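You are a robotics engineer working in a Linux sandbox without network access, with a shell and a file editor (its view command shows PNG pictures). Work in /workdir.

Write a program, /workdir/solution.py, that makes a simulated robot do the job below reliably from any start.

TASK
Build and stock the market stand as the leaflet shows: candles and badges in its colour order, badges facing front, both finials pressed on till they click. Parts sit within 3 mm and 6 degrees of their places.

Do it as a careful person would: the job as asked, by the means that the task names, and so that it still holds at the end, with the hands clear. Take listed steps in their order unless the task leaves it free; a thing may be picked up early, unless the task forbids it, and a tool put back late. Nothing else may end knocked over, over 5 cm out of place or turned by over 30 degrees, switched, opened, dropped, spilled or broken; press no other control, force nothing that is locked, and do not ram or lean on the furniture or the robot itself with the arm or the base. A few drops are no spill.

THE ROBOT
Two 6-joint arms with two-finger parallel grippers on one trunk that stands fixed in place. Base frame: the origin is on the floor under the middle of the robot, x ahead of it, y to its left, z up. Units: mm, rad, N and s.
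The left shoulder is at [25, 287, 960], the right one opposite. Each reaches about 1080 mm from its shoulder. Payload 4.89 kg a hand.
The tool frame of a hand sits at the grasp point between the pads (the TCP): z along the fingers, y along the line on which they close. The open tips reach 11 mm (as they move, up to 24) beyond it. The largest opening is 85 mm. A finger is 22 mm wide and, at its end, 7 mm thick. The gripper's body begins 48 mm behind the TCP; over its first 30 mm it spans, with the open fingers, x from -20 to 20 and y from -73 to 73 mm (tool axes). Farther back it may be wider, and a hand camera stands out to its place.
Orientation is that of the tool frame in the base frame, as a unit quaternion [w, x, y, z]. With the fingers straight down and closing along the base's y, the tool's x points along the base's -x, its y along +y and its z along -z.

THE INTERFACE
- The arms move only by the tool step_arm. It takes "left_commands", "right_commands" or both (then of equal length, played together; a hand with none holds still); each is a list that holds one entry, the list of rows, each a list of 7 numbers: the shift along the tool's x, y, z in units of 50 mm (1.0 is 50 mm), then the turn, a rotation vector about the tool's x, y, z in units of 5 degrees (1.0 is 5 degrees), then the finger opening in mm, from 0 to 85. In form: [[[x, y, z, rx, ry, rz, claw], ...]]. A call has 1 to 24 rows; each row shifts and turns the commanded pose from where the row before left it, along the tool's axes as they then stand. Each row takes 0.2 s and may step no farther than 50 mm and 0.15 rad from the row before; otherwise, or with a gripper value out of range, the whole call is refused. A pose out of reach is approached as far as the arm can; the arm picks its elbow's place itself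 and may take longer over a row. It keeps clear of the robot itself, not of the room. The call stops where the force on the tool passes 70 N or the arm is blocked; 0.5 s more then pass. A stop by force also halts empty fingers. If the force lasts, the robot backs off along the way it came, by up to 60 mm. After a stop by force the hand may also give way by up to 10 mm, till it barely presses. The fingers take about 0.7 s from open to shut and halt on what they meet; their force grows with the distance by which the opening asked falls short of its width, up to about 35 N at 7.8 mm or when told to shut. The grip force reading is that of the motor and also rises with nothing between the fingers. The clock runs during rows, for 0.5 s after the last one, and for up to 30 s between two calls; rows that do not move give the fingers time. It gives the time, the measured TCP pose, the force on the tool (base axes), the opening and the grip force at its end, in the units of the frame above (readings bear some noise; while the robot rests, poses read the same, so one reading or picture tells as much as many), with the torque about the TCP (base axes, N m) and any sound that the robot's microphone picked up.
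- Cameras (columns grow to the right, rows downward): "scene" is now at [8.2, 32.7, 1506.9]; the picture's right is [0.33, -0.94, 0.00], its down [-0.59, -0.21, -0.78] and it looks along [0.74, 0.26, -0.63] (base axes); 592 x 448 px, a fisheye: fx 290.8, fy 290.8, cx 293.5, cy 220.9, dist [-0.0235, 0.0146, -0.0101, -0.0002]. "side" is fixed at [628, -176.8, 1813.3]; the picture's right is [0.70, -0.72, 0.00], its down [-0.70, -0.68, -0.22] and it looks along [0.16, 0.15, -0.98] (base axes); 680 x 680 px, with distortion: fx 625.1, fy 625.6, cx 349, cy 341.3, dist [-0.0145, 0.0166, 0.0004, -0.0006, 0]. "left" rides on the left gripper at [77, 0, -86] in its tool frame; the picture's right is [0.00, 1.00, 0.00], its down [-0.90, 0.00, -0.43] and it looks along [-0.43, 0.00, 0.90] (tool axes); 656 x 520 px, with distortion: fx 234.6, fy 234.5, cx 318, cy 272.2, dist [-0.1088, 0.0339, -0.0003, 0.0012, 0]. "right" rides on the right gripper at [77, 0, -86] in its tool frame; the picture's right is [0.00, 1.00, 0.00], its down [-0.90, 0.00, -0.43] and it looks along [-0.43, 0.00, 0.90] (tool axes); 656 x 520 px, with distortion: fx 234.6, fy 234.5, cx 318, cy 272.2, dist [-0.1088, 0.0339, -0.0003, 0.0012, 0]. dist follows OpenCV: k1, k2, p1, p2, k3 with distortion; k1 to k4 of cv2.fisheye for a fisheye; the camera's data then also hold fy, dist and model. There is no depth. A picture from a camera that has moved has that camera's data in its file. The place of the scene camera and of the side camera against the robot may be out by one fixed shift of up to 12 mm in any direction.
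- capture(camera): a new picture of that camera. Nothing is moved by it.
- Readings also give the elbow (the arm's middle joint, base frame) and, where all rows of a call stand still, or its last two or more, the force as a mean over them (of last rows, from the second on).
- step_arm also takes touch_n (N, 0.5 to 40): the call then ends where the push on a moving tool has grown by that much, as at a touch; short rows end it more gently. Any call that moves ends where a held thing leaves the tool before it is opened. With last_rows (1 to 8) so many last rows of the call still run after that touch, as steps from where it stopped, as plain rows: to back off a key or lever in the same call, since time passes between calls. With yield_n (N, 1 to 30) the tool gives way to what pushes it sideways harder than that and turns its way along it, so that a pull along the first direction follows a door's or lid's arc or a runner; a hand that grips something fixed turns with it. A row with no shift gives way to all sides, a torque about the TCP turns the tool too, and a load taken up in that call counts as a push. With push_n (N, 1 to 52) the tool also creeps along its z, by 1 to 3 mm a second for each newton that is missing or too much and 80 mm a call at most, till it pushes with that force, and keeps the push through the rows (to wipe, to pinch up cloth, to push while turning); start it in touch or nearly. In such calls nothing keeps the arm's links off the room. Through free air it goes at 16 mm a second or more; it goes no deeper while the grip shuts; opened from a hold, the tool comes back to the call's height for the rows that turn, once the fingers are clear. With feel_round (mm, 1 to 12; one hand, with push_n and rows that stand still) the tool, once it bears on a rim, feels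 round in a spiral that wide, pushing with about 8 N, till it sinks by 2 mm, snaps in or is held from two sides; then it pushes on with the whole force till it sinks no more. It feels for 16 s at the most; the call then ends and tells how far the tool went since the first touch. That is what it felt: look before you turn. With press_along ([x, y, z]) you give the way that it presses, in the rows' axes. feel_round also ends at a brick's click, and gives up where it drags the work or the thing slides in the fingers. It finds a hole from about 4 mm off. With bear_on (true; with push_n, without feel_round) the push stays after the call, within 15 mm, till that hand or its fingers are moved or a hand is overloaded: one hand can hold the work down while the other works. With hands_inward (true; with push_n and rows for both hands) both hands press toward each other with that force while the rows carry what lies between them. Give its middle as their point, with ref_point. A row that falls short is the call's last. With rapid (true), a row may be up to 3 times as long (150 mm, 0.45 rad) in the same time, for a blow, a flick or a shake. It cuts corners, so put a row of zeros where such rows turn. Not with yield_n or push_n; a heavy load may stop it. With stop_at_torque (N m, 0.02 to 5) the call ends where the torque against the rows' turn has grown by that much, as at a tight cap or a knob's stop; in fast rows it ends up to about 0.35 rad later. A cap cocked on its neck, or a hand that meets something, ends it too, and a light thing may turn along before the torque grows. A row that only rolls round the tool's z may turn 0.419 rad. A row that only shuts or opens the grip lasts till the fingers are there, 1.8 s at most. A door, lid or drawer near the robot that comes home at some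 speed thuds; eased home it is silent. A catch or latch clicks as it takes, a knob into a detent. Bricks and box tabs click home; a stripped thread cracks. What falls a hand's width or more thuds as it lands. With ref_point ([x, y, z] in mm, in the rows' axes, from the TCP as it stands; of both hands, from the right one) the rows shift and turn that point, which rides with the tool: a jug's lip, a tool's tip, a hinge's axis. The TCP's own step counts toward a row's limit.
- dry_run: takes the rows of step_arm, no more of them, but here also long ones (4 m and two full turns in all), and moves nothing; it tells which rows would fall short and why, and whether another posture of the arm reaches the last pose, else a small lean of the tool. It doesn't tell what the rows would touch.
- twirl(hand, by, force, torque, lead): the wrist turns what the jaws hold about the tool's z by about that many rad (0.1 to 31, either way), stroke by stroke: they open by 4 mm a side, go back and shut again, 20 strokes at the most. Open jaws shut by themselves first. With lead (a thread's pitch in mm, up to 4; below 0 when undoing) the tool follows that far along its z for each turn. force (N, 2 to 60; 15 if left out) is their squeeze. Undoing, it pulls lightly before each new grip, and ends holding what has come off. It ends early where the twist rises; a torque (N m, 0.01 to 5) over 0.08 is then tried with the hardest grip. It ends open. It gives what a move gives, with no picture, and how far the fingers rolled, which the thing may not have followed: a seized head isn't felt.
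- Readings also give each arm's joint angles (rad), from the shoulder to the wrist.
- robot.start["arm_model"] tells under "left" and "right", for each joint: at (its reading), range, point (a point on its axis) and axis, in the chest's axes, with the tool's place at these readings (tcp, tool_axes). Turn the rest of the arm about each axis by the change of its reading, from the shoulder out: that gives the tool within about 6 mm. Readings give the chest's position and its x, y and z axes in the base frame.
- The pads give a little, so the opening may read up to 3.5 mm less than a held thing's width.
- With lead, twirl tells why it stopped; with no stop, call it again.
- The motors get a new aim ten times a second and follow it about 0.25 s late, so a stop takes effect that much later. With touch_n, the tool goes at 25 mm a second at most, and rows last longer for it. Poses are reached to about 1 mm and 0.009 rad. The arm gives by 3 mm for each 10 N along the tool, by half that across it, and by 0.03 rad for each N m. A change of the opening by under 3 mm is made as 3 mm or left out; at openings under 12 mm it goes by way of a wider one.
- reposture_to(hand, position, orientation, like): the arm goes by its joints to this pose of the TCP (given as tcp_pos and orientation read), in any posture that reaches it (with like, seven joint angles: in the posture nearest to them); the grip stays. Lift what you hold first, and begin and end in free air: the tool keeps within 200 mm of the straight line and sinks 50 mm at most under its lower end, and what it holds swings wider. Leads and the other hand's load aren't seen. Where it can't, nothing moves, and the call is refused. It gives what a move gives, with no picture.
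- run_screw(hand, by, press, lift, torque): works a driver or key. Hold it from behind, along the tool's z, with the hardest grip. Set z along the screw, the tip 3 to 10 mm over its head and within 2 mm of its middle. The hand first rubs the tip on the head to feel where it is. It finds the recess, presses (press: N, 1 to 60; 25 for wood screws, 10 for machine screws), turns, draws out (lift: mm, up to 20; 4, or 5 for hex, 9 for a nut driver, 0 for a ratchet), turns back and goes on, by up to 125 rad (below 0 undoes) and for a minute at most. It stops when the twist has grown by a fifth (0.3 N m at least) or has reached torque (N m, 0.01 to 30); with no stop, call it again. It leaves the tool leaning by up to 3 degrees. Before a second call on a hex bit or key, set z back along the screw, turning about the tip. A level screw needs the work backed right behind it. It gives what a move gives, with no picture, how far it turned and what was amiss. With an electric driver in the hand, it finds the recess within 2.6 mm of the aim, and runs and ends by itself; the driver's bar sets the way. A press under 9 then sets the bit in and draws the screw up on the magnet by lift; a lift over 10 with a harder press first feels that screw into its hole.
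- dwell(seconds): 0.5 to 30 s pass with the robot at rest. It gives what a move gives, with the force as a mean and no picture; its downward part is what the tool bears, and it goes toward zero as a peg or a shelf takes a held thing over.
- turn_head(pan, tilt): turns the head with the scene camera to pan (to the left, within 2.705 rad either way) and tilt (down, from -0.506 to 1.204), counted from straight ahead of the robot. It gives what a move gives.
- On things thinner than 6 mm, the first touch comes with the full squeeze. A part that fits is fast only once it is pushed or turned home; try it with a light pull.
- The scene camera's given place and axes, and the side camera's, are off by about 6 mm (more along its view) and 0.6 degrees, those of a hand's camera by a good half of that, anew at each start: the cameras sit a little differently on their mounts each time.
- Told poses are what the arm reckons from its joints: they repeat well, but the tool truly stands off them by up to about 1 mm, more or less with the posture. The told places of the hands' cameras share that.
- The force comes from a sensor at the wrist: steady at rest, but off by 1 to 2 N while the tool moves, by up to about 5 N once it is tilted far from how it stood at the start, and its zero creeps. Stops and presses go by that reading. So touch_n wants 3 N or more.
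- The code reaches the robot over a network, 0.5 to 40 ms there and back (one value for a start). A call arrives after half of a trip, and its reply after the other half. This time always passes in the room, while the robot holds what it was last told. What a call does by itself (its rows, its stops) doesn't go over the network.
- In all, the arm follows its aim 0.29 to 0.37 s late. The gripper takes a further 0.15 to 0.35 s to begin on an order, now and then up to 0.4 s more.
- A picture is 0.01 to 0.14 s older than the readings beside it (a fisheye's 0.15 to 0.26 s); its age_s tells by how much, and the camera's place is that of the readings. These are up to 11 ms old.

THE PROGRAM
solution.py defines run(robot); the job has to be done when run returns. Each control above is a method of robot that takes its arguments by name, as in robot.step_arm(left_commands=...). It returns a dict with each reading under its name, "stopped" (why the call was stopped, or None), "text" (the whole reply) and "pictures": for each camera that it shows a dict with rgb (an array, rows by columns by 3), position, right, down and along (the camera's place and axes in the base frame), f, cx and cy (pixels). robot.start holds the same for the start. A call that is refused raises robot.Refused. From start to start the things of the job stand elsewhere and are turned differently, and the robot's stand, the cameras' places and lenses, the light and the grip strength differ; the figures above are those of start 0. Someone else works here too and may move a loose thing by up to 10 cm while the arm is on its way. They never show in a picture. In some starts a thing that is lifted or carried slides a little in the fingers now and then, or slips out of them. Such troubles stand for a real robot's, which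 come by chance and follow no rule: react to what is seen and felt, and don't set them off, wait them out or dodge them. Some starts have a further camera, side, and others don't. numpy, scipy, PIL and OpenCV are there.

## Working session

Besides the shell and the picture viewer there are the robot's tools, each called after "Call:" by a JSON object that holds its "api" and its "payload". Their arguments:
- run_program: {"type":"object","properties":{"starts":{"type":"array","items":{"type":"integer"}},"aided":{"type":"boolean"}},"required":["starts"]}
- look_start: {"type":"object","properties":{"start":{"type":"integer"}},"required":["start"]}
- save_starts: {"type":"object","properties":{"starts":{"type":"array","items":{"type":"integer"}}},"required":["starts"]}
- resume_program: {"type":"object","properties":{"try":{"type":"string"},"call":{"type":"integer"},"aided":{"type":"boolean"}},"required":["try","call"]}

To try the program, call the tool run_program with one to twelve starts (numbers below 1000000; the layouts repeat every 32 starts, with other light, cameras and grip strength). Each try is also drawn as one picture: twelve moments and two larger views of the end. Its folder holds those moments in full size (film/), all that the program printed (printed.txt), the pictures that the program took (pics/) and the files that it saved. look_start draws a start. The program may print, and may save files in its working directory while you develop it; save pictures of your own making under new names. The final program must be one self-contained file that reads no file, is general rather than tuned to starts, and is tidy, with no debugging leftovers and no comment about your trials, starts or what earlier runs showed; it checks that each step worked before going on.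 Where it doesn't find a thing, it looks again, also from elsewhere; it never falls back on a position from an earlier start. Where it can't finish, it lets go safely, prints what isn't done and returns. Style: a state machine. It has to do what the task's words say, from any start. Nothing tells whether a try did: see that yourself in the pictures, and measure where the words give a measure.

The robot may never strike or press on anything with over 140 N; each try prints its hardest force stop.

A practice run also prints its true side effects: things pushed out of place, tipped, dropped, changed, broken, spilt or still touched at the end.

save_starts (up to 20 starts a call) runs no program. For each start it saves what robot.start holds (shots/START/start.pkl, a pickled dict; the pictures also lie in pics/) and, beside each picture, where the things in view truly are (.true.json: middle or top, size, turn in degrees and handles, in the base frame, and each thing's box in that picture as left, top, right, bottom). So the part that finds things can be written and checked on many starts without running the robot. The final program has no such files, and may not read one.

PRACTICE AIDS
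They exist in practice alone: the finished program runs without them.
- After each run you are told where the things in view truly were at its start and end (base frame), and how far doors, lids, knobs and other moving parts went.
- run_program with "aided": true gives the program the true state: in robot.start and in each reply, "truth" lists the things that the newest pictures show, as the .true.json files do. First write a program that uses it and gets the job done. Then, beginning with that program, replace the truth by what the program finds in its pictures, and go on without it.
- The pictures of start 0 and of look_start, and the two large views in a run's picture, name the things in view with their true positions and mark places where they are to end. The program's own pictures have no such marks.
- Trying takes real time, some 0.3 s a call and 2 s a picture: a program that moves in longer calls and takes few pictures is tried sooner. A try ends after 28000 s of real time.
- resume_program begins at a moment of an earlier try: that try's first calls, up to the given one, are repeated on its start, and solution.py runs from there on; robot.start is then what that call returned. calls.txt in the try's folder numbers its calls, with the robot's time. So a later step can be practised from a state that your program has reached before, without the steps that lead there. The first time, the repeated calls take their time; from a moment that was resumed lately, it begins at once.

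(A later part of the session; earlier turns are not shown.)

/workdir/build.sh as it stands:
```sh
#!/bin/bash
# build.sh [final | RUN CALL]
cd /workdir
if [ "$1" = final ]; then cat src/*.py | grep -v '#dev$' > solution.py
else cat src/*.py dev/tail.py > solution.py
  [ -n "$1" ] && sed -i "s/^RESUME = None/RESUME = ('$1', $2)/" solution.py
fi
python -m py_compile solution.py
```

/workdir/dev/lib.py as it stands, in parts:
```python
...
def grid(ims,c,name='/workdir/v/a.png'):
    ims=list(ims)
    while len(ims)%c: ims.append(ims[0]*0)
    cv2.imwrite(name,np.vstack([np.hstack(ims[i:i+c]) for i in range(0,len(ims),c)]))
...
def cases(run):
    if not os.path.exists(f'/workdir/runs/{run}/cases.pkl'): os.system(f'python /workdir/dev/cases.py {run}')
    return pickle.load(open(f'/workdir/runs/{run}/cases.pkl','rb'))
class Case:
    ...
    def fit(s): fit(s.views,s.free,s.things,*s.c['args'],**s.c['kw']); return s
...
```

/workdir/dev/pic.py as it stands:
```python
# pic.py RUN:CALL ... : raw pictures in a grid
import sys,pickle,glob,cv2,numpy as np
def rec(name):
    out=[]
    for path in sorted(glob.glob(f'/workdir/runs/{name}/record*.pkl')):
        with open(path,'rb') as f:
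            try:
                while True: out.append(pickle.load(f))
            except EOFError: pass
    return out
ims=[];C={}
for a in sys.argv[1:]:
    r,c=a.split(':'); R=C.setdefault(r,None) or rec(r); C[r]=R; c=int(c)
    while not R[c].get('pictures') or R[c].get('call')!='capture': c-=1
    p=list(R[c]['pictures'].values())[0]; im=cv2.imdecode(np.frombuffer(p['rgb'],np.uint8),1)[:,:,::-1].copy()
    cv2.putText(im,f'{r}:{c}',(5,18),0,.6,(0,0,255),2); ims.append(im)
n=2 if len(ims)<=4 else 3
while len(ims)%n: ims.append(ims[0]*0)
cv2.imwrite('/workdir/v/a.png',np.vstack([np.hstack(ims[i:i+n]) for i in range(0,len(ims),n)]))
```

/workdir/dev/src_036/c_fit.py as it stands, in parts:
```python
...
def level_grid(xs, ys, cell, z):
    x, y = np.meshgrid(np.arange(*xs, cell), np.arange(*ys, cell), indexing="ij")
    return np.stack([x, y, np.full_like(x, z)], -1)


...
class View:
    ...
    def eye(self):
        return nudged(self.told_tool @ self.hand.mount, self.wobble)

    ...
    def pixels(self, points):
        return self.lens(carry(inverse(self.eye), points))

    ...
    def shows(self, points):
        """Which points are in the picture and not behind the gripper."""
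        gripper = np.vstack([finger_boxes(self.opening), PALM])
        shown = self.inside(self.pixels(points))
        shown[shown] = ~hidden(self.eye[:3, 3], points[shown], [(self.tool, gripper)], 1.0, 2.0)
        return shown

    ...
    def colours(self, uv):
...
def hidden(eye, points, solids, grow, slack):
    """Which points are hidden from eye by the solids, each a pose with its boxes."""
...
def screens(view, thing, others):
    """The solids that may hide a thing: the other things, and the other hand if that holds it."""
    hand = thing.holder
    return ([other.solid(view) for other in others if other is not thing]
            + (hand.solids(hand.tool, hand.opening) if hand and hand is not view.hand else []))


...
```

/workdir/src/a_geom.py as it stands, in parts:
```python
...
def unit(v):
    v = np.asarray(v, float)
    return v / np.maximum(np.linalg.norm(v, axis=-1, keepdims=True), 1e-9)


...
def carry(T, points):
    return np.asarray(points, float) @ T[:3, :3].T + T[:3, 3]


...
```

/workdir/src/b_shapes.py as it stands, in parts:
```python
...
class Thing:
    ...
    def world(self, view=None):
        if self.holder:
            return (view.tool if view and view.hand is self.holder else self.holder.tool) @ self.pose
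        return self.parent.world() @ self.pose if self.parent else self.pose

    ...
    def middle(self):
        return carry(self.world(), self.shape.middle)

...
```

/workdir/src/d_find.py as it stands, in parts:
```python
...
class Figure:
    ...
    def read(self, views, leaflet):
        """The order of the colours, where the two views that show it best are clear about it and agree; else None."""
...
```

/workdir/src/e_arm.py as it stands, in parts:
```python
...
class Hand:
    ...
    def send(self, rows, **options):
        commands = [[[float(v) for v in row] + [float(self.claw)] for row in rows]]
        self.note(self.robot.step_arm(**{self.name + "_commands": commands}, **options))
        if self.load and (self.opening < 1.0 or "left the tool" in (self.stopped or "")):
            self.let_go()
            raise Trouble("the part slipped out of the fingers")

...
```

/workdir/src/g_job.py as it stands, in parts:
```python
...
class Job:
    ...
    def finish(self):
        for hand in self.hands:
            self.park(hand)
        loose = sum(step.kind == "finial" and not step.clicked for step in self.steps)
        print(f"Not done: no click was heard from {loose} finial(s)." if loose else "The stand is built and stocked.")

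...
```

```bash
cd /workdir && for d in runs/01[4-9]_* runs/02*_* runs/030_* runs/036_*; do if [ -f $d/printed.txt ] && ! grep -q "dev drop" $d/printed.txt; then o=$(grep -v "^The leaflet\|^{'calls\|MEASURE" $d/printed.txt | uniq -c | sed 's/^ *//; s/^1 //' | cut -c1-62 | tr '\n' ';'); [ "$o" != "The stand is built and stocked.;" ] && echo "$(basename $d): $o" | cut -c1-260; fi; done | sed 's/the part slipped out of the fingers/SLIP/g; s/The stand is built and stocked./OK/'; ls -d runs/01[4-9]_* runs/02*_* runs/030_* runs/036_* | wc -l; df -h /workdir | tail -1
```

```text
018_start168: cream sign: the part does not go in;OK;
018_start169: blue badge: the part does not go in;OK;
018_start170: green candle: the part does not go in;OK;
018_start172: at the start: the base is not where it was;pink candle shelf: SLIP;OK;
018_start175: 2 cream sign: no grip reaches both the part and its place;OK;
018_start176: brown side: the side is not where it was;OK;
018_start177: red finial: the finial is not where it was;OK;
018_start179: at the start: the base is not where it was;pink candle shelf: SLIP;OK;
019_start181: teal badge shelf: SLIP;OK;
019_start182: cream sign: the part does not go in;OK;
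019_start184: brown side: the side is not where it was;OK;
019_start186: cream sign: the part does not go in;OK;
019_start188: brown side: SLIP;amber post: SLIP;10 amber post: no grip reaches both the part and its place;Not done: amber post, cream sign, red finial, red finial;
019_start189: cream sign: the part does not go in;red finial: the finial is not where it was;3 red finial: the fingers did not close on the part;OK;
019_start190: teal badge shelf: SLIP;purple badge: SLIP;green candle: the part does not go in;OK;
020_start188: brown side: SLIP;amber post: SLIP;10 amber post: no grip reaches both the part and its place;Not done: amber post, cream sign, red finial, red finial;
021_start188: brown side: SLIP;amber post: SLIP;10 amber post: no grip reaches both the part and its place;Not done: amber post, cream sign, red finial, red finial;
022_start188: brown side: SLIP;amber post: SLIP;amber post: no grip reaches both the part and its place;OK;
024_start203: red finial: the finial is not where it was;OK;
024_start208: brown side: the side is not where it was;yellow candle: the part did not stay in its seat;OK;
024_start211: at the start: the base is not where it was;OK;
025_start204: tilts [('badge card', 5), ('badge card', 5), ('badge card', 5);[686.0, 84.0, 750.0] -92.0;[694.0, 83.0, 750.0] -94.0;[702.0, 81.0, 750.0] -96.0;('stepped side', 125) 30 [ 0.28 -0.49] 0.56;('stepped side', -125) 30 [ 0.24 -0.62] 0.66;('badge shelf
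026_start180: before right [60. 10.  0.] [1.  0.5 1.5];pushed None [ 0.2 -5.3  2.6] [ 0.7 -1.6  0.3];OK;
027_start201: before left [-10.  10.   0.] [-0.2 -0.2  0.1];pushed None [-0.1 -3.   0. ] [ 0.7 -0.8 -0.3];OK;
027_start204: before left [-1. 10. -0.] [0.3 0.7 0.6];pushed None [ 0.3 -3.6  0.9] [ 0.4 -1.7  0.5];OK;
027_start208: brown side: the side is not where it was;before left [ 1. 10. -0.] [ 0.4 -0.7 -0.1];pushed stopped in row 9 (left hand): the force on the tool cha;OK;
027_start212: before right [60. 10. -0.] [-0.1 -0.2  0.7];pushed None [ 0.3 -4.   0.3] [ 0.3 -1.8 -0. ];OK;
027_start213: descend: the base is not where it was;amber post: SLIP;amber post: the part is not to be seen;amber post: no grip reaches both the part and its place;3 amber post: the part is not to be seen;amber post: no grip reac
027_start214: green candle: the part does not go in;cream sign: the part does not go in;before right [92. 10.  0.] [ 0.4 -0.   1.2];pushed None [ 1.1 -4.3  0.7] [-0.  -1.7 -0.1];OK;
027_start215: red finial: the finial is not where it was;before right [99. 10. -0.] [ 0.3 -0.4 -0.6];pushed None [-0.1 -3.7 -0.4] [-0.5 -1.2 -0.5];OK;
027_start216: brown side: the side is not where it was;before left [-4. 10.  0.] [ 0.2 -0.3  0.1];pushed None [ 0.8 -3.2  0.1] [-0.3 -0.6  0.4];OK;
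027_start217: descend: the base is not where it was;cream sign: SLIP;2 red finial: SLIP;before left [ 4. 10. -0.] [ 1.2 -0.7 -0.1];pushed None [ 1.5 -6.2  1.5] [-0.2 -1.5  0.4];The stand is built an
027_start218: before right [ 6. 10.  0.] [0.4 0.1 0.8];pushed None [ 0.1 -4.1  1.3] [ 0.3 -1.  -0.9];OK;
027_start219: before left [-127.   10.    0.] [-0.5 -0.2  0.2];pushed None [-0.6 -2.2 -0. ] [ 0.5 -1.6 -0.4];OK;
027_start224: before right [173.  -0.   0.] [ 0.6  0.2 -0.3];pushed None [-0.  -5.1 -0.2] [-0.1 -2.2 -0.2];OK;
028_start217: descend: the base is not where it was;Not done: no click was heard from 2 finial(s).;
029_start213: descend: the base is not where it was;amber post: SLIP;before right [82. 10.  0.] [ 1.1 -0.7  0.8];pushed None [ 1.  -5.   1.4] [-0.1 -1.9 -0.6];OK;
030_start226: cream sign: the part does not go in;OK;
030_start244: orange badge: SLIP;OK;
030_start248: survey: the pictures do not agree with each other;8 survey: the base is not to be seen;survey: the pictures do not agree with each other;Not done: the last check;
036_start1022: amber post: the part does not go in;OK;
036_start1027: purple badge: SLIP;9 purple badge: no grip reaches both the part and its place;Not done: purple badge, green badge, yellow candle, purple can;
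036_start1037: amber post: the part did not stay in its seat;OK;
036_start1058: blue badge: SLIP;7 blue badge: the part does not go in;4 red finial: the part did not stay in its seat;red finial: the part does not sit right;red finial: the fingers did not close on the part;red finial: the finia
036_start1083: survey_rack: the pictures do not agree with each other;2 survey_rack: the candle shelf is not to be seen;survey: the badges in the tray cannot be told apart;3 survey_rack: the candle shelf is not to be seen;survey: the badges in the tray cannot 
036_start1089: cream sign: the part does not go in;OK;
036_start248: red finial: the finial is not where it was;OK;
108
/dev/vda        252G   20G   62G  25% /
```

```bash
cd /workdir && cat drop.sh && ./drop.sh '([[0,1,2,3],[4,5,6,7],[8,9,10,11],[12,13],[14,15,16]], 17, [])' && tail -3 solution.py && grep -n "^DROPS" solution.py
```

```text
#!/bin/bash
# drop.sh 'DROPS' : practice build that opens the fingers on chosen parts
cd /workdir; ./build.sh; sed -i "s/^DROPS = None/DROPS = $1/" solution.py; grep -n "^DROPS" solution.py
2597:DROPS = ([[0,1,2,3],[4,5,6,7],[8,9,10,11],[12,13],[14,15,16]], 17, [])
        J = (DropJob if DROPS else Job)(r); J.run()
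    except Exception: log(traceback.format_exc()); print(traceback.format_exc()[-400:])
    print(CLOCK, round(time.time() - t0), round(time.process_time()))
2597:DROPS = ([[0,1,2,3],[4,5,6,7],[8,9,10,11],[12,13],[14,15,16]], 17, [])
```

Call:
{"api": "run_program", "payload": {"starts": [300,301,302,303,304,305,306,307,308,309,310,311]}}

```text
start 300: the program ran to its end; ended at 2026 s after 1174 calls; force stops 0; side effects: none; picture: runs/040_start300/film.png
truly, at the start (base frame, mm): stall stand base middle [771.0, 106.0, 750.0], turned -121.0 degrees; stepped side middle [900.0, -240.0, 794.0], turned -90.0 degrees; stepped side middle [900.0, -295.0, 794.0], turned -90.0 degrees; badge shelf middle [800.0, 390.0, 762.0], turned 0.0 degrees; candle shelf middle [800.0, 480.0, 762.0], turned 0.0 degrees; badge card middle [707.0, -176.0, 772.0], turned -90.0 degrees; badge card middle [707.0, -292.0, 772.0], turned -90.0 degrees; badge card middle [707.0, -118.0, 772.0], turned -90.0 degrees; badge card middle [707.0, -234.0, 772.0], turned -90.0 degrees; stall candle middle [775.0, -234.0, 786.0], turned -90.0 degrees; stall candle middle [775.0, -118.0, 786.0], turned -90.0 degrees; stall candle middle [775.0, -292.0, 786.0], turned -90.0 degrees; stall candle middle [775.0, -176.0, 786.0], turned -90.0 degrees; sign post middle [945.0, -115.0, 809.0], turned -90.0 degrees; sign post middle [945.0, -175.0, 809.0], turned -90.0 degrees; stall sign middle [693.0, 316.0, 773.0], turned 7.0 degrees
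truly, at the end (base frame, mm): stall stand base middle [675.0, 105.0, 750.0], turned -90.0 degrees; stepped side middle [676.0, -19.0, 798.0], turned -90.0 degrees; stepped side middle [676.0, 230.0, 798.0], turned -90.0 degrees; badge shelf middle [706.0, 106.0, 838.0], turned -90.0 degrees; candle shelf middle [645.0, 105.0, 802.0], turned -90.0 degrees; badge card middle [703.0, 172.0, 863.0], turned -90.0 degrees; badge card middle [702.0, 127.0, 863.0], turned -90.0 degrees; badge card middle [702.0, 83.0, 863.0], turned -90.0 degrees; badge card middle [702.0, 39.0, 863.0], turned -90.0 degrees; stall candle middle [645.0, 185.0, 802.0], turned -75.0 degrees; stall candle middle [645.0, 131.0, 802.0], turned -75.0 degrees; stall candle middle [644.0, 78.0, 802.0], turned -75.0 degrees; stall candle middle [645.0, 25.0, 802.0], turned -151.0 degrees; sign post middle [707.0, 205.0, 896.0], turned -45.0 degrees; sign post middle [706.0, 6.0, 896.0], turned 49.0 degrees; stall sign middle [706.0, 105.0, 932.0], turned -90.0 degrees
The leaflet shows the badges blue, orange, purple, green and the candles yellow, purple, green, red.
brown side: dev drop
orange badge: dev drop
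orange badge: the part does not go in
orange badge: the part slipped out of the fingers
red candle: dev drop
red candle: no grip reaches both the part and its place
amber post: dev drop
red finial: the finial is not where it was
red finial: dev drop
The stand is built and stocked.
{'calls': 1174, 't': 2026.4, 'pics': 244} 3300 397

start 301: the program ran to its end; ended at 2665 s after 1393 calls; force stops 0; side effects: none; picture: runs/040_start301/film.png
truly, at the start (base frame, mm): stall stand base middle [791.0, 1.0, 750.0], turned -135.0 degrees; stepped side middle [900.0, -340.0, 794.0], turned -90.0 degrees; stepped side middle [900.0, -395.0, 794.0], turned -90.0 degrees; badge shelf middle [800.0, 290.0, 762.0], turned 0.0 degrees; candle shelf middle [800.0, 380.0, 762.0], turned 0.0 degrees; badge card middle [707.0, -276.0, 772.0], turned -90.0 degrees; badge card middle [707.0, -392.0, 772.0], turned -90.0 degrees; badge card middle [707.0, -218.0, 772.0], turned -90.0 degrees; badge card middle [707.0, -334.0, 772.0], turned -90.0 degrees; stall candle middle [775.0, -334.0, 786.0], turned -90.0 degrees; stall candle middle [775.0, -218.0, 786.0], turned -90.0 degrees; stall candle middle [775.0, -392.0, 786.0], turned -90.0 degrees; stall candle middle [775.0, -276.0, 786.0], turned -90.0 degrees; sign post middle [945.0, -215.0, 809.0], turned -90.0 degrees; sign post middle [945.0, -275.0, 809.0], turned -90.0 degrees; stall sign middle [800.0, 215.0, 774.0], turned 0.0 degrees
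truly, at the end (base frame, mm): stall stand base middle [693.0, 2.0, 750.0], turned -95.0 degrees; stepped side middle [705.0, 126.0, 798.0], turned -96.0 degrees; stepped side middle [681.0, -123.0, 798.0], turned -96.0 degrees; badge shelf middle [723.0, -1.0, 838.0], turned -96.0 degrees; candle shelf middle [663.0, 5.0, 802.0], turned -95.0 degrees; badge card middle [725.0, 64.0, 863.0], turned -96.0 degrees; badge card middle [721.0, 21.0, 863.0], turned -96.0 degrees; badge card middle [717.0, -23.0, 863.0], turned -96.0 degrees; badge card middle [713.0, -67.0, 863.0], turned -96.0 degrees; stall candle middle [671.0, 86.0, 802.0], turned -81.0 degrees; stall candle middle [664.0, 32.0, 802.0], turned -80.0 degrees; stall candle middle [659.0, -21.0, 802.0], turned -50.0 degrees; stall candle middle [654.0, -75.0, 802.0], turned -81.0 degrees; sign post middle [713.0, -101.0, 896.0], turned 43.0 degrees; sign post middle [733.0, 98.0, 896.0], turned 140.0 degrees; stall sign middle [723.0, -1.0, 932.0], turned -95.0 degrees
The leaflet shows the badges blue, orange, purple, green and the candles yellow, purple, green, red.
pink candle shelf: dev drop
pink candle shelf: no grip reaches both the part and its place
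green badge: dev drop
green badge: no grip reaches both the part and its place
green badge: no grip reaches both the part and its place
green badge: no grip reaches both the part and its place
green badge: no grip reaches both the part and its place
green badge: no grip reaches both the part and its place
green badge: no grip reaches both the part and its place
purple candle: dev drop
amber post: dev drop
amber post: the part slipped out of the fingers
amber post: the part slipped out of the fingers
amber post: the part slipped out of the fingers
amber post: no grip reaches both the part and its place
amber post: no grip reaches both the part and its place
amber post: no grip reaches both the part and its place
amber post: no grip reaches both the part and its place
amber post: no grip reaches both the part and its place
amber post: no grip reaches both the part and its place
red finial: dev drop
The stand is built and stocked.
{'calls': 1393, 't': 2665.1, 'pics': 307} 4055 781

start 302: the program ran to its end; ended at 1640 s after 989 calls; force stops 0; side effects: none; picture: runs/040_start302/film.png
truly, at the start (base frame, mm): stall stand base middle [860.0, 88.0, 750.0], turned 7.0 degrees; stepped side middle [983.0, -295.0, 794.0], turned -90.0 degrees; stepped side middle [982.0, -350.0, 794.0], turned -90.0 degrees; badge shelf middle [889.0, 309.0, 762.0], turned -7.0 degrees; candle shelf middle [901.0, 399.0, 762.0], turned -7.0 degrees; badge card middle [790.0, -229.0, 772.0], turned -90.0 degrees; badge card middle [789.0, -345.0, 772.0], turned -90.0 degrees; badge card middle [791.0, -171.0, 772.0], turned -90.0 degrees; badge card middle [790.0, -287.0, 772.0], turned -90.0 degrees; stall candle middle [858.0, -288.0, 786.0], turned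 -90.0 degrees; stall candle middle [859.0, -172.0, 786.0], turned -90.0 degrees; stall candle middle [857.0, -346.0, 786.0], turned -90.0 degrees; stall candle middle [858.0, -230.0, 786.0], turned -90.0 degrees; sign post middle [1029.0, -170.0, 809.0], turned -90.0 degrees; sign post middle [1028.0, -230.0, 809.0], turned -90.0 degrees; stall sign middle [836.0, 238.0, 771.0], turned 179.0 degrees
truly, at the end (base frame, mm): stall stand base middle [794.0, 27.0, 750.0], turned -88.0 degrees; stepped side middle [791.0, 152.0, 798.0], turned -88.0 degrees; stepped side middle [799.0, -98.0, 798.0], turned -88.0 degrees; badge shelf middle [825.0, 28.0, 838.0], turned -88.0 degrees; candle shelf middle [765.0, 26.0, 802.0], turned -88.0 degrees; badge card middle [819.0, 93.0, 863.0], turned -88.0 degrees; badge card middle [821.0, 49.0, 863.0], turned -88.0 degrees; badge card middle [822.0, 5.0, 863.0], turned -88.0 degrees; badge card middle [823.0, -38.0, 863.0], turned -88.0 degrees; stall candle middle [762.0, 107.0, 802.0], turned -73.0 degrees; stall candle middle [763.0, 53.0, 802.0], turned -46.0 degrees; stall candle middle [764.0, -1.0, 802.0], turned -73.0 degrees; stall candle middle [766.0, -56.0, 802.0], turned -73.0 degrees; sign post middle [822.0, 128.0, 896.0], turned -58.0 degrees; sign post middle [828.0, -72.0, 896.0], turned -60.0 degrees; stall sign middle [760.0, 275.0, 760.0], turned 152.0 degrees
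The leaflet shows the badges blue, orange, purple, green and the candles yellow, purple, green, red.
brown side: dev drop
orange badge: dev drop
purple candle: dev drop
amber post: dev drop
amber post: no grip reaches both the part and its place
cream sign: the part slipped out of the fingers
cream sign: no grip reaches both the part and its place
cream sign: no grip reaches both the part and its place
cream sign: no grip reaches both the part and its place
cream sign: no grip reaches both the part and its place
cream sign: no grip reaches both the part and its place
cream sign: no grip reaches both the part and its place
cream sign: no grip reaches both the part and its place
cream sign: no grip reaches both the part and its place
cream sign: no grip reaches both the part and its place
Not done: cream sign, red finial, red finial
{'calls': 989, 't': 1640.2, 'pics': 221} 2668 299

start 303: the program ran to its end; ended at 870 s after 511 calls; force stops 0; side effects: stall high on the floor; picture: runs/040_start303/film.png
truly, at the start (base frame, mm): stall stand base middle [856.0, 25.0, 750.0], turned 174.0 degrees; stepped side middle [950.0, -290.0, 794.0], turned -90.0 degrees; stepped side middle [950.0, -345.0, 794.0], turned -90.0 degrees; badge shelf middle [946.0, 308.0, 762.0], turned -6.0 degrees; candle shelf middle [864.0, 421.0, 762.0], turned -9.0 degrees; badge card middle [757.0, -226.0, 772.0], turned -90.0 degrees; badge card middle [757.0, -342.0, 772.0], turned -90.0 degrees; badge card middle [757.0, -168.0, 772.0], turned -90.0 degrees; badge card middle [757.0, -284.0, 772.0], turned -90.0 degrees; stall candle middle [825.0, -284.0, 786.0], turned -90.0 degrees; stall candle middle [825.0, -168.0, 786.0], turned -90.0 degrees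; stall candle middle [825.0, -342.0, 786.0], turned -90.0 degrees; stall candle middle [825.0, -226.0, 786.0], turned -90.0 degrees; sign post middle [995.0, -165.0, 809.0], turned -90.0 degrees; sign post middle [995.0, -225.0, 809.0], turned -90.0 degrees; stall sign middle [828.0, 229.0, 768.0], turned -17.0 degrees
truly, at the end (base frame, mm): stall stand base middle [744.0, 43.0, 750.0], turned -99.0 degrees; stepped side middle [765.0, 166.0, 798.0], turned -99.0 degrees; stepped side middle [724.0, -80.0, 798.0], turned -99.0 degrees; badge shelf middle [169.0, -240.0, 38.0], turned 90.0 degrees; candle shelf middle [715.0, 48.0, 802.0], turned -99.0 degrees; badge card middle [757.0, -226.0, 772.0], turned -90.0 degrees; badge card middle [757.0, -342.0, 772.0], turned -90.0 degrees; badge card middle [757.0, -168.0, 772.0], turned -90.0 degrees; badge card middle [757.0, -284.0, 772.0], turned -90.0 degrees; stall candle middle [825.0, -284.0, 786.0], turned -90.0 degrees; stall candle middle [825.0, -168.0, 786.0], turned -90.0 degrees; stall candle middle [825.0, -342.0, 786.0], turned -90.0 degrees; stall candle middle [825.0, -226.0, 786.0], turned -90.0 degrees; sign post middle [995.0, -165.0, 809.0], turned -90.0 degrees; sign post middle [995.0, -225.0, 809.0], turned -90.0 degrees; stall sign middle [828.0, 229.0, 768.0], turned -17.0 degrees
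The leaflet shows the badges blue, orange, purple, green and the candles yellow, purple, green, red.
teal badge shelf: dev drop
teal badge shelf: the part is not to be seen
teal badge shelf: the part is not to be seen
teal badge shelf: the part is not to be seen
teal badge shelf: the part is not to be seen
teal badge shelf: the part is not to be seen
teal badge shelf: the part is not to be seen
teal badge shelf: the part is not to be seen
teal badge shelf: the part is not to be seen
teal badge shelf: the part is not to be seen
Not done: teal badge shelf, blue badge, orange badge, purple badge, green badge, yellow candle, purple candle, green candle, red candle, amber post, amber post, cream sign, red finial, red finial
{'calls': 511, 't': 869.5, 'pics': 136} 1802 244

start 304: the program ran to its end; ended at 1331 s after 892 calls; force stops 0; side effects: none; picture: runs/040_start304/film.png
truly, at the start (base frame, mm): stall stand base middle [822.0, 106.0, 750.0], turned 178.0 degrees; stepped side middle [950.0, -190.0, 794.0], turned -90.0 degrees; stepped side middle [950.0, -245.0, 794.0], turned -90.0 degrees; badge shelf middle [850.0, 440.0, 762.0], turned 0.0 degrees; candle shelf middle [793.0, 538.0, 762.0], turned -177.0 degrees; badge card middle [757.0, -126.0, 772.0], turned -90.0 degrees; badge card middle [757.0, -242.0, 772.0], turned -90.0 degrees; badge card middle [757.0, -68.0, 772.0], turned -90.0 degrees; badge card middle [757.0, -184.0, 772.0], turned -90.0 degrees; stall candle middle [825.0, -184.0, 786.0], turned -90.0 degrees; stall candle middle [825.0, -68.0, 786.0], turned -90.0 degrees; stall candle middle [825.0, -242.0, 786.0], turned -90.0 degrees; stall candle middle [825.0, -126.0, 786.0], turned -90.0 degrees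; sign post middle [995.0, -65.0, 809.0], turned -90.0 degrees; sign post middle [995.0, -125.0, 809.0], turned -90.0 degrees; stall sign middle [850.0, 365.0, 774.0], turned 0.0 degrees
truly, at the end (base frame, mm): stall stand base middle [750.0, 147.0, 750.0], turned -86.0 degrees; stepped side middle [760.0, 22.0, 798.0], turned -86.0 degrees; stepped side middle [741.0, 271.0, 798.0], turned -85.0 degrees; badge shelf middle [780.0, 149.0, 838.0], turned -86.0 degrees; candle shelf middle [720.0, 144.0, 802.0], turned 94.0 degrees; badge card middle [771.0, 215.0, 863.0], turned -86.0 degrees; badge card middle [774.0, 170.0, 863.0], turned -86.0 degrees; badge card middle [778.0, 126.0, 863.0], turned 94.0 degrees; badge card middle [781.0, 82.0, 863.0], turned -86.0 degrees; stall candle middle [713.0, 224.0, 802.0], turned -56.0 degrees; stall candle middle [718.0, 171.0, 802.0], turned -43.0 degrees; stall candle middle [721.0, 116.0, 802.0], turned -71.0 degrees; stall candle middle [725.0, 63.0, 802.0], turned -86.0 degrees; sign post middle [787.0, 49.0, 896.0], turned -33.0 degrees; sign post middle [772.0, 248.0, 896.0], turned -56.0 degrees; stall sign middle [780.0, 149.0, 932.0], turned -86.0 degrees
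The leaflet shows the badges blue, orange, purple, green and the candles yellow, purple, green, red.
pink candle shelf: dev drop
purple badge: dev drop
green badge: the part does not go in
purple candle: dev drop
amber post: dev drop
red finial: dev drop
The stand is built and stocked.
{'calls': 892, 't': 1330.7, 'pics': 180} 2285 169

start 305: the program ran to its end; ended at 1327 s after 806 calls; force stops 0; side effects: none; picture: runs/040_start305/film.png
truly, at the start (base frame, mm): stall stand base middle [772.0, -7.0, 750.0], turned -12.0 degrees; stepped side middle [900.0, -347.0, 794.0], turned -91.0 degrees; stepped side middle [899.0, -402.0, 794.0], turned -91.0 degrees; badge shelf middle [775.0, 255.0, 762.0], turned -24.0 degrees; candle shelf middle [812.0, 337.0, 762.0], turned -24.0 degrees; badge card middle [710.0, -279.0, 772.0], turned -91.0 degrees; badge card middle [707.0, -395.0, 772.0], turned -91.0 degrees; badge card middle [711.0, -221.0, 772.0], turned -91.0 degrees; badge card middle [708.0, -337.0, 772.0], turned -91.0 degrees; stall candle middle [776.0, -338.0, 786.0], turned -91.0 degrees; stall candle middle [779.0, -222.0, 786.0], turned -91.0 degrees; stall candle middle [774.0, -396.0, 786.0], turned -91.0 degrees; stall candle middle [777.0, -280.0, 786.0], turned -91.0 degrees; sign post middle [949.0, -224.0, 809.0], turned -91.0 degrees; sign post middle [947.0, -284.0, 809.0], turned -91.0 degrees; stall sign middle [744.0, 187.0, 774.0], turned -24.0 degrees
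truly, at the end (base frame, mm): stall stand base middle [772.0, -7.0, 750.0], turned -12.0 degrees; stepped side middle [650.0, 19.0, 798.0], turned -12.0 degrees; stepped side middle [895.0, -32.0, 798.0], turned -12.0 degrees; badge shelf middle [779.0, 23.0, 838.0], turned -12.0 degrees; candle shelf middle [766.0, -36.0, 802.0], turned -12.0 degrees; badge card middle [713.0, 33.0, 863.0], turned -12.0 degrees; badge card middle [757.0, 24.0, 863.0], turned -12.0 degrees; badge card middle [800.0, 15.0, 863.0], turned -12.0 degrees; badge card middle [843.0, 7.0, 863.0], turned -12.0 degrees; stall candle middle [686.0, -20.0, 802.0], turned -42.0 degrees; stall candle middle [740.0, -32.0, 802.0], turned -11.0 degrees; stall candle middle [792.0, -42.0, 802.0], turned -12.0 degrees; stall candle middle [845.0, -54.0, 803.0], turned -22.0 degrees; sign post middle [877.0, 2.0, 896.0], turned -78.0 degrees; sign post middle [681.0, 44.0, 896.0], turned -102.0 degrees; stall sign middle [779.0, 300.0, 764.0], turned -22.0 degrees
The leaflet shows the badges blue, orange, purple, green and the candles yellow, purple, green, red.
brown side: dev drop
purple badge: dev drop
yellow candle: dev drop
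amber post: dev drop
cream sign: dev drop
cream sign: no grip reaches both the part and its place
cream sign: no grip reaches both the part and its place
cream sign: no grip reaches both the part and its place
cream sign: no grip reaches both the part and its place
cream sign: no grip reaches both the part and its place
cream sign: no grip reaches both the part and its place
cream sign: no grip reaches both the part and its place
cream sign: no grip reaches both the part and its place
cream sign: no grip reaches both the part and its place
Not done: cream sign, red finial, red finial
{'calls': 806, 't': 1326.7, 'pics': 183} 2277 225

start 306: the program ran to its end; ended at 1257 s after 812 calls; force stops 0; side effects: none; picture: runs/040_start306/film.png
truly, at the start (base frame, mm): stall stand base middle [851.0, 19.0, 750.0], turned 141.0 degrees; stepped side middle [950.0, -340.0, 794.0], turned -90.0 degrees; stepped side middle [950.0, -395.0, 794.0], turned -90.0 degrees; badge shelf middle [850.0, 290.0, 762.0], turned 0.0 degrees; candle shelf middle [850.0, 380.0, 762.0], turned 0.0 degrees; badge card middle [757.0, -276.0, 772.0], turned -90.0 degrees; badge card middle [757.0, -392.0, 772.0], turned -90.0 degrees; badge card middle [757.0, -218.0, 772.0], turned -90.0 degrees; badge card middle [757.0, -334.0, 772.0], turned -90.0 degrees; stall candle middle [825.0, -334.0, 786.0], turned -90.0 degrees; stall candle middle [825.0, -218.0, 786.0], turned -90.0 degrees; stall candle middle [825.0, -392.0, 786.0], turned -90.0 degrees; stall candle middle [825.0, -276.0, 786.0], turned -90.0 degrees; sign post middle [995.0, -215.0, 809.0], turned -90.0 degrees; sign post middle [995.0, -275.0, 809.0], turned -90.0 degrees; stall sign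 middle [769.0, 222.0, 774.0], turned -173.0 degrees
truly, at the end (base frame, mm): stall stand base middle [773.0, 0.0, 750.0], turned -102.0 degrees; stepped side middle [747.0, -123.0, 798.0], turned -102.0 degrees; stepped side middle [800.0, 122.0, 798.0], turned -102.0 degrees; badge shelf middle [803.0, -7.0, 838.0], turned -102.0 degrees; candle shelf middle [744.0, 7.0, 802.0], turned -102.0 degrees; badge card middle [813.0, 58.0, 863.0], turned -102.0 degrees; badge card middle [804.0, 15.0, 863.0], turned -102.0 degrees; badge card middle [794.0, -28.0, 863.0], turned 78.0 degrees; badge card middle [786.0, -71.0, 863.0], turned -102.0 degrees; stall candle middle [761.0, 85.0, 802.0], turned 169.0 degrees; stall candle middle [749.0, 34.0, 802.0], turned -87.0 degrees; stall candle middle [738.0, -20.0, 802.0], turned -72.0 degrees; stall candle middle [727.0, -72.0, 802.0], turned -87.0 degrees; sign post middle [782.0, -104.0, 896.0], turned -72.0 degrees; sign post middle [824.0, 91.0, 896.0], turned -57.0 degrees; stall sign middle [802.0, -7.0, 932.0], turned 78.0 degrees
The leaflet shows the badges blue, orange, purple, green and the candles yellow, purple, green, red.
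brown side: dev drop
purple badge: dev drop
yellow candle: dev drop
amber post: dev drop
red finial: dev drop
The stand is built and stocked.
{'calls': 812, 't': 1257.3, 'pics': 175} 2171 161

start 307: the program ran to its end; ended at 1642 s after 1113 calls; force stops 0; side effects: none; picture: runs/040_start307/film.png
truly, at the start (base frame, mm): stall stand base middle [781.0, -75.0, 750.0], turned -162.0 degrees; stepped side middle [900.0, -390.0, 794.0], turned -90.0 degrees; stepped side middle [900.0, -445.0, 794.0], turned -90.0 degrees; badge shelf middle [801.0, 201.0, 762.0], turned -7.0 degrees; candle shelf middle [813.0, 290.0, 762.0], turned -7.0 degrees; badge card middle [707.0, -326.0, 772.0], turned -90.0 degrees; badge card middle [707.0, -442.0, 772.0], turned -90.0 degrees; badge card middle [707.0, -268.0, 772.0], turned -90.0 degrees; badge card middle [707.0, -384.0, 772.0], turned -90.0 degrees; stall candle middle [775.0, -384.0, 786.0], turned -90.0 degrees; stall candle middle [775.0, -268.0, 786.0], turned -90.0 degrees; stall candle middle [775.0, -442.0, 786.0], turned -90.0 degrees; stall candle middle [775.0, -326.0, 786.0], turned -90.0 degrees; sign post middle [945.0, -265.0, 809.0], turned -90.0 degrees; sign post middle [945.0, -325.0, 809.0], turned -90.0 degrees; stall sign middle [792.0, 127.0, 774.0], turned -7.0 degrees
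truly, at the end (base frame, mm): stall stand base middle [738.0, -94.0, 750.0], turned -142.0 degrees; stepped side middle [838.0, -18.0, 798.0], turned -142.0 degrees; stepped side middle [640.0, -171.0, 798.0], turned -142.0 degrees; badge shelf middle [757.0, -118.0, 838.0], turned 38.0 degrees; candle shelf middle [720.0, -71.0, 802.0], turned 38.0 degrees; badge card middle [806.0, -75.0, 863.0], turned -142.0 degrees; badge card middle [772.0, -102.0, 863.0], turned 38.0 degrees; badge card middle [737.0, -129.0, 863.0], turned -142.0 degrees; badge card middle [702.0, -156.0, 863.0], turned -142.0 degrees; stall candle middle [784.0, -21.0, 802.0], turned -127.0 degrees; stall candle middle [741.0, -53.0, 802.0], turned -128.0 degrees; stall candle middle [698.0, -86.0, 802.0], turned -98.0 degrees; stall candle middle [655.0, -120.0, 802.0], turned -118.0 degrees; sign post middle [836.0, -57.0, 896.0], turned -52.0 degrees; sign post middle [678.0, -179.0, 896.0], turned -19.0 degrees; stall sign middle [757.0, -118.0, 932.0], turned 38.0 degrees
The leaflet shows the badges blue, orange, purple, green and the candles yellow, purple, green, red.
pink candle shelf: dev drop
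orange badge: dev drop
orange badge: the fingers did not close on the part
orange badge: the fingers did not close on the part
orange badge: the fingers did not close on the part
orange badge: the fingers did not close on the part
orange badge: the part does not go in
red candle: dev drop
amber post: dev drop
cream sign: the part does not go in
red finial: dev drop
The stand is built and stocked.
{'calls': 1113, 't': 1641.6, 'pics': 221} 2776 252

start 308: the program ran to its end; ended at 1915 s after 1080 calls; force stops 0; side effects: none; picture: runs/040_start308/film.png
truly, at the start (base frame, mm): stall stand base middle [799.0, 25.0, 750.0], turned -30.0 degrees; stepped side middle [950.0, -290.0, 794.0], turned -90.0 degrees; stepped side middle [950.0, -345.0, 794.0], turned -90.0 degrees; badge shelf middle [898.0, 330.0, 762.0], turned 3.0 degrees; candle shelf middle [850.0, 430.0, 762.0], turned 0.0 degrees; badge card middle [757.0, -226.0, 772.0], turned -90.0 degrees; badge card middle [757.0, -342.0, 772.0], turned -90.0 degrees; badge card middle [757.0, -168.0, 772.0], turned -90.0 degrees; badge card middle [757.0, -284.0, 772.0], turned -90.0 degrees; stall candle middle [825.0, -284.0, 786.0], turned -90.0 degrees; stall candle middle [825.0, -168.0, 786.0], turned -90.0 degrees; stall candle middle [825.0, -342.0, 786.0], turned -90.0 degrees; stall candle middle [825.0, -226.0, 786.0], turned -90.0 degrees; sign post middle [995.0, -165.0, 809.0], turned -90.0 degrees; sign post middle [995.0, -225.0, 809.0], turned -90.0 degrees; stall sign middle [850.0, 265.0, 774.0], turned 0.0 degrees
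truly, at the end (base frame, mm): stall stand base middle [799.0, 25.0, 750.0], turned -30.0 degrees; stepped side middle [691.0, 88.0, 798.0], turned -30.0 degrees; stepped side middle [909.0, -36.0, 798.0], turned -30.0 degrees; badge shelf middle [815.0, 52.0, 838.0], turned -30.0 degrees; candle shelf middle [785.0, 0.0, 802.0], turned -30.0 degrees; badge card middle [755.0, 82.0, 863.0], turned -30.0 degrees; badge card middle [793.0, 60.0, 863.0], turned -30.0 degrees; badge card middle [832.0, 39.0, 863.0], turned -30.0 degrees; badge card middle [869.0, 16.0, 863.0], turned -30.0 degrees; stall candle middle [714.0, 41.0, 803.0], turned -69.0 degrees; stall candle middle [762.0, 13.0, 803.0], turned -42.0 degrees; stall candle middle [809.0, -14.0, 803.0], turned -29.0 degrees; stall candle middle [855.0, -40.0, 803.0], turned -44.0 degrees; sign post middle [901.0, 2.0, 896.0], turned 105.0 degrees; sign post middle [728.0, 102.0, 896.0], turned -90.0 degrees; stall sign middle [814.0, 52.0, 932.0], turned -30.0 degrees
The leaflet shows the badges blue, orange, purple, green and the candles yellow, purple, green, red.
pink candle shelf: dev drop
orange badge: dev drop
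orange badge: no grip reaches both the part and its place
yellow candle: dev drop
amber post: dev drop
red finial: dev drop
red finial: the part slipped out of the fingers
red finial: no grip reaches both the part and its place
red finial: no grip reaches both the part and its place
red finial: no grip reaches both the part and its place
red finial: no grip reaches both the part and its place
red finial: no grip reaches both the part and its place
red finial: no grip reaches both the part and its place
red finial: no grip reaches both the part and its place
red finial: no grip reaches both the part and its place
red finial: no grip reaches both the part and its place
red finial: no grip reaches both the part and its place
SKIP red finial
The stand is built and stocked.
{'calls': 1080, 't': 1914.6, 'pics': 244} 3098 440

start 309: the program ran to its end; ended at 1646 s after 884 calls; force stops 0; side effects: none; picture: runs/040_start309/film.png
truly, at the start (base frame, mm): stall stand base middle [771.0, 76.0, 750.0], turned -19.0 degrees; stepped side middle [913.0, -292.0, 794.0], turned -89.0 degrees; stepped side middle [914.0, -347.0, 794.0], turned -89.0 degrees; badge shelf middle [800.0, 340.0, 762.0], turned 0.0 degrees; candle shelf middle [740.0, 435.0, 761.0], turned -6.0 degrees; badge card middle [720.0, -230.0, 772.0], turned -89.0 degrees; badge card middle [722.0, -346.0, 772.0], turned -89.0 degrees; badge card middle [719.0, -172.0, 772.0], turned -89.0 degrees; badge card middle [721.0, -288.0, 772.0], turned -89.0 degrees; stall candle middle [788.0, -287.0, 786.0], turned -89.0 degrees; stall candle middle [787.0, -171.0, 786.0], turned -89.0 degrees; stall candle middle [789.0, -345.0, 786.0], turned -89.0 degrees; stall candle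 middle [788.0, -229.0, 786.0], turned -89.0 degrees; sign post middle [957.0, -166.0, 809.0], turned -89.0 degrees; sign post middle [957.0, -226.0, 809.0], turned -89.0 degrees; stall sign middle [800.0, 265.0, 774.0], turned 0.0 degrees
truly, at the end (base frame, mm): stall stand base middle [752.0, -15.0, 750.0], turned -8.0 degrees; stepped side middle [628.0, 3.0, 798.0], turned -8.0 degrees; stepped side middle [876.0, -31.0, 798.0], turned -8.0 degrees; badge shelf middle [756.0, 15.0, 838.0], turned -8.0 degrees; candle shelf middle [748.0, -44.0, 802.0], turned -8.0 degrees; badge card middle [691.0, 20.0, 863.0], turned -8.0 degrees; badge card middle [733.0, 14.0, 863.0], turned -8.0 degrees; badge card middle [777.0, 8.0, 863.0], turned -8.0 degrees; badge card middle [820.0, 2.0, 863.0], turned -8.0 degrees; stall candle middle [668.0, -32.0, 802.0], turned -77.0 degrees; stall candle middle [721.0, -40.0, 802.0], turned -23.0 degrees; stall candle middle [775.0, -48.0, 802.0], turned -8.0 degrees; stall candle middle [828.0, -56.0, 802.0], turned -22.0 degrees; sign post middle [1097.0, -172.0, 747.0], turned -146.0 degrees; sign post middle [657.0, 28.0, 896.0], turned -82.0 degrees; stall sign middle [800.0, 265.0, 774.0], turned 0.0 degrees
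The leaflet shows the badges blue, orange, purple, green and the candles yellow, purple, green, red.
pink candle shelf: dev drop
blue badge: dev drop
yellow candle: dev drop
yellow candle: the part did not stay in its seat
amber post: dev drop
amber post: no grip reaches both the part and its place
amber post: no grip reaches both the part and its place
amber post: no grip reaches both the part and its place
amber post: no grip reaches both the part and its place
amber post: no grip reaches both the part and its place
amber post: no grip reaches both the part and its place
amber post: no grip reaches both the part and its place
amber post: no grip reaches both the part and its place
amber post: no grip reaches both the part and its place
Not done: amber post, cream sign, red finial, red finial
{'calls': 884, 't': 1645.5, 'pics': 207} 2729 397

start 310: the program ran to its end; ended at 2445 s after 1217 calls; force stops 0; side effects: none; picture: runs/040_start310/film.png
truly, at the start (base frame, mm): stall stand base middle [754.0, 39.0, 750.0], turned 2.0 degrees; stepped side middle [880.0, -298.0, 794.0], turned -91.0 degrees; stepped side middle [878.0, -353.0, 794.0], turned -91.0 degrees; badge shelf middle [802.0, 329.0, 762.0], turned -1.0 degrees; candle shelf middle [804.0, 419.0, 762.0], turned -1.0 degrees; badge card middle [688.0, -230.0, 772.0], turned -91.0 degrees; badge card middle [686.0, -346.0, 772.0], turned -91.0 degrees; badge card middle [690.0, -172.0, 772.0], turned -91.0 degrees; badge card middle [687.0, -288.0, 772.0], turned -91.0 degrees; stall candle middle [755.0, -289.0, 786.0], turned -91.0 degrees; stall candle middle [757.0, -173.0, 786.0], turned -91.0 degrees; stall candle middle [754.0, -347.0, 786.0], turned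 -91.0 degrees; stall candle middle [756.0, -231.0, 786.0], turned -91.0 degrees; sign post middle [927.0, -174.0, 809.0], turned -91.0 degrees; sign post middle [926.0, -234.0, 809.0], turned -91.0 degrees; stall sign middle [800.0, 254.0, 774.0], turned -1.0 degrees
truly, at the end (base frame, mm): stall stand base middle [754.0, 39.0, 750.0], turned 2.0 degrees; stepped side middle [629.0, 34.0, 798.0], turned 2.0 degrees; stepped side middle [879.0, 45.0, 798.0], turned 2.0 degrees; badge shelf middle [753.0, 69.0, 838.0], turned 2.0 degrees; candle shelf middle [756.0, 9.0, 802.0], turned 2.0 degrees; badge card middle [687.0, 63.0, 863.0], turned 2.0 degrees; badge card middle [731.0, 65.0, 863.0], turned 2.0 degrees; badge card middle [775.0, 66.0, 863.0], turned 2.0 degrees; badge card middle [819.0, 68.0, 863.0], turned 2.0 degrees; stall candle middle [674.0, 5.0, 802.0], turned -28.0 degrees; stall candle middle [729.0, 7.0, 802.0], turned 2.0 degrees; stall candle middle [782.0, 9.0, 802.0], turned -12.0 degrees; stall candle middle [836.0, 11.0, 802.0], turned -12.0 degrees; sign post middle [853.0, 73.0, 896.0], turned 59.0 degrees; sign post middle [653.0, 66.0, 896.0], turned -133.0 degrees; stall sign middle [752.0, 158.0, 758.0], turned 10.0 degrees
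The leaflet shows the badges blue, orange, purple, green and the candles yellow, purple, green, red.
brown side: the part slipped out of the fingers
teal badge shelf: dev drop
purple badge: dev drop
purple badge: the part slipped out of the fingers
purple badge: no grip reaches both the part and its place
purple badge: no grip reaches both the part and its place
purple badge: no grip reaches both the part and its place
purple badge: no grip reaches both the part and its place
green candle: dev drop
amber post: dev drop
amber post: no grip reaches both the part and its place
amber post: no grip reaches both the part and its place
cream sign: dev drop
cream sign: no grip reaches both the part and its place
cream sign: no grip reaches both the part and its place
cream sign: no grip reaches both the part and its place
cream sign: no grip reaches both the part and its place
cream sign: no grip reaches both the part and its place
cream sign: no grip reaches both the part and its place
cream sign: no grip reaches both the part and its place
cream sign: no grip reaches both the part and its place
cream sign: no grip reaches both the part and its place
Not done: cream sign, red finial, red finial
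{'calls': 1217, 't': 2445.3, 'pics': 298} 3642 671

start 311: the program ran to its end; ended at 1692 s after 1044 calls; force stops 0; side effects: none; picture: runs/040_start311/film.png
truly, at the start (base frame, mm): stall stand base middle [792.0, -113.0, 750.0], turned 9.0 degrees; stepped side middle [896.0, -403.0, 794.0], turned -92.0 degrees; stepped side middle [894.0, -458.0, 794.0], turned -92.0 degrees; badge shelf middle [736.0, 226.0, 761.0], turned -5.0 degrees; candle shelf middle [800.0, 330.0, 762.0], turned 0.0 degrees; badge card middle [706.0, -333.0, 772.0], turned -92.0 degrees; badge card middle [702.0, -449.0, 772.0], turned -92.0 degrees; badge card middle [707.0, -275.0, 772.0], turned -92.0 degrees; badge card middle [704.0, -391.0, 772.0], turned -92.0 degrees; stall candle middle [771.0, -393.0, 786.0], turned -92.0 degrees; stall candle middle [775.0, -277.0, 786.0], turned -92.0 degrees; stall candle middle [769.0, -451.0, 786.0], turned -92.0 degrees; stall candle middle [773.0, -335.0, 786.0], turned -92.0 degrees; sign post middle [945.0, -280.0, 809.0], turned -92.0 degrees; sign post middle [943.0, -340.0, 809.0], turned -92.0 degrees; stall sign middle [800.0, 165.0, 774.0], turned 0.0 degrees
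truly, at the end (base frame, mm): stall stand base middle [787.0, -114.0, 750.0], turned 8.0 degrees; stepped side middle [664.0, -131.0, 798.0], turned 8.0 degrees; stepped side middle [911.0, -95.0, 798.0], turned 8.0 degrees; badge shelf middle [783.0, -84.0, 838.0], turned 8.0 degrees; candle shelf middle [792.0, -143.0, 802.0], turned 8.0 degrees; badge card middle [719.0, -97.0, 863.0], turned 8.0 degrees; badge card middle [762.0, -91.0, 863.0], turned 8.0 degrees; badge card middle [806.0, -85.0, 863.0], turned 8.0 degrees; badge card middle [849.0, -78.0, 863.0], turned 8.0 degrees; stall candle middle [712.0, -156.0, 802.0], turned -7.0 degrees; stall candle middle [766.0, -148.0, 802.0], turned 9.0 degrees; stall candle middle [819.0, -140.0, 802.0], turned 8.0 degrees; stall candle middle [872.0, -133.0, 802.0], turned -7.0 degrees; sign post middle [684.0, -99.0, 896.0], turned -66.0 degrees; sign post middle [883.0, -70.0, 896.0], turned 72.0 degrees; stall sign middle [784.0, -84.0, 932.0], turned 8.0 degrees
The leaflet shows the badges blue, orange, purple, green and the candles yellow, purple, green, red.
brown side: the part does not go in
brown side: the part does not go in
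pink candle shelf: dev drop
purple badge: dev drop
purple badge: the badge is not where it was
green candle: dev drop
amber post: dev drop
red finial: dev drop
red finial: the part slipped out of the fingers
The stand is built and stocked.
{'calls': 1044, 't': 1692.5, 'pics': 220} 2765 319
```

```bash
cd /workdir; for r in 304 306 307; do echo $r; awk '/DROP .* badge \[?[0-9]/{f=1} f&&/found|== |show|verify/{print} f&&/verify/{n++} n>=2{exit}' runs/040_start$r/log.txt | grep -v "^\. " | sed 's/  */ /g' | cut -c1-130; done
```

```text
304
[315 487s p67] found [737.1 88.7 825.6] [0.8 0.1 0.6] [-0.6 -0. 0.8]
[315 487s p67] == purple badge left [-90. 34. -0.] 3.2 tray
[334 519s p71] show [ 0.4 0.8 -0.9 2.6 -0.1 -0. ] [(38, 39), (37, 37)] [ 0.1 -0.6 -0.2]
[355 545s p75] verify [ 0.2 0. -0.1 0.4 0. 0. ] (56, 60) 0.98
306
[304 469s p67] found [864.2 -92.5 743.5] [ 0.5 -0.9 -0. ] [0. 0. 1.]
[304 469s p67] == purple badge right [-90. 50. -0.] 7.6 tray
[322 512s p71] show [-0.1 -0.1 -0.3 0.1 0.1 -0.1] [(45, 45), (46, 46)] [-0.2 0.2 -0. ]
[338 534s p75] verify [ 0. 0.1 -0.2 1.3 -0.6 0. ] (56, 60) 0.96
307
[293 434s p63] found [ 812. -217.7 754.6] [ 0.6 -0.8 0.3] [ 0. -0.3 -0.9]
[293 434s p63] == orange badge right [-90. -99. 0.] 7.2 [674. -4.2 741. ]
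[317 497s p70] == orange badge right [-90. -99. 0.] 7.0 [674. -4.2 741. ]
[340 553s p77] == orange badge right [-90. -99. 0.] 6.8 [674. -4.2 741. ]
[363 607s p84] == orange badge right [-90. -99. 0.] 6.1 [674. -4.2 741. ]
[386 660s p91] == orange badge right [90. 35. 0.] 14.7 tray
[550 859s p106] show [-0. 0.6 1.3 6.9 0.1 0.2] [(46, 46), (39, 40)] [ 0.5 -0.2 0.1]
[570 885s p110] verify [ 0.4 -0. -0.4 2.3 0.8 -0.2] (55, 60) 0.94
```

```bash
cd /workdir && cat > /tmp/t8.py <<'EOF'
exec(open('/workdir/dev/lib.py').read())
# rectified faces of upright badges from the best views
rows=[]
for run in ('036_start1037','036_start1043'):
    best={}
    for c in cases(run):
        if len(c['views'])!=1 or 'track' not in c['who']: continue
        C=None
        for i,t in enumerate(c['things']):
            if t[0]=='badge' and i in c['free']:
                C=C or Case(run,c).fit(); b=C.things[i]; v=C.view
                pts=carry(b.world(),[(x,-1,z) for x in(-18,0,18) for z in(14,28,56)])
                if not v.shows(pts).all() or hidden(v.eye[:3,3],pts,screens(v,b,C.things),0,1).any(): continue
                e=v.eye[:3,3]-b.middle(); q=-(unit(e)@b.world()[:3,1])/np.linalg.norm(e)
                if q>best.get(b.colour,(0,))[0]:
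                    g=level_grid((-4,60),(-22,22),.15,0.)[::-1]; P_=np.stack([g[...,1],g[...,2]-5,g[...,0]],-1)
                    best[b.colour]=(q,np.clip(v.colours(v.pixels(carry(b.world(),P_))),0,255).astype(np.uint8)[:,:,::-1])
    print({k:round(v[0]*235,2) for k,v in best.items()}); rows+=[best[k][1] for k in sorted(best)]
grid(rows,4,'/workdir/v/b.png')
EOF
python /tmp/t8.py; python dev/pic.py 040_start304:334 040_start306:322 040_start307:550 040_start307:293
```

```text
{'purple': np.float64(0.8), 'green': np.float64(0.73), 'orange': np.float64(0.59), 'blue': np.float64(0.43)}
{'purple': np.float64(0.84), 'green': np.float64(0.93), 'orange': np.float64(0.45), 'blue': np.float64(0.2)}
```

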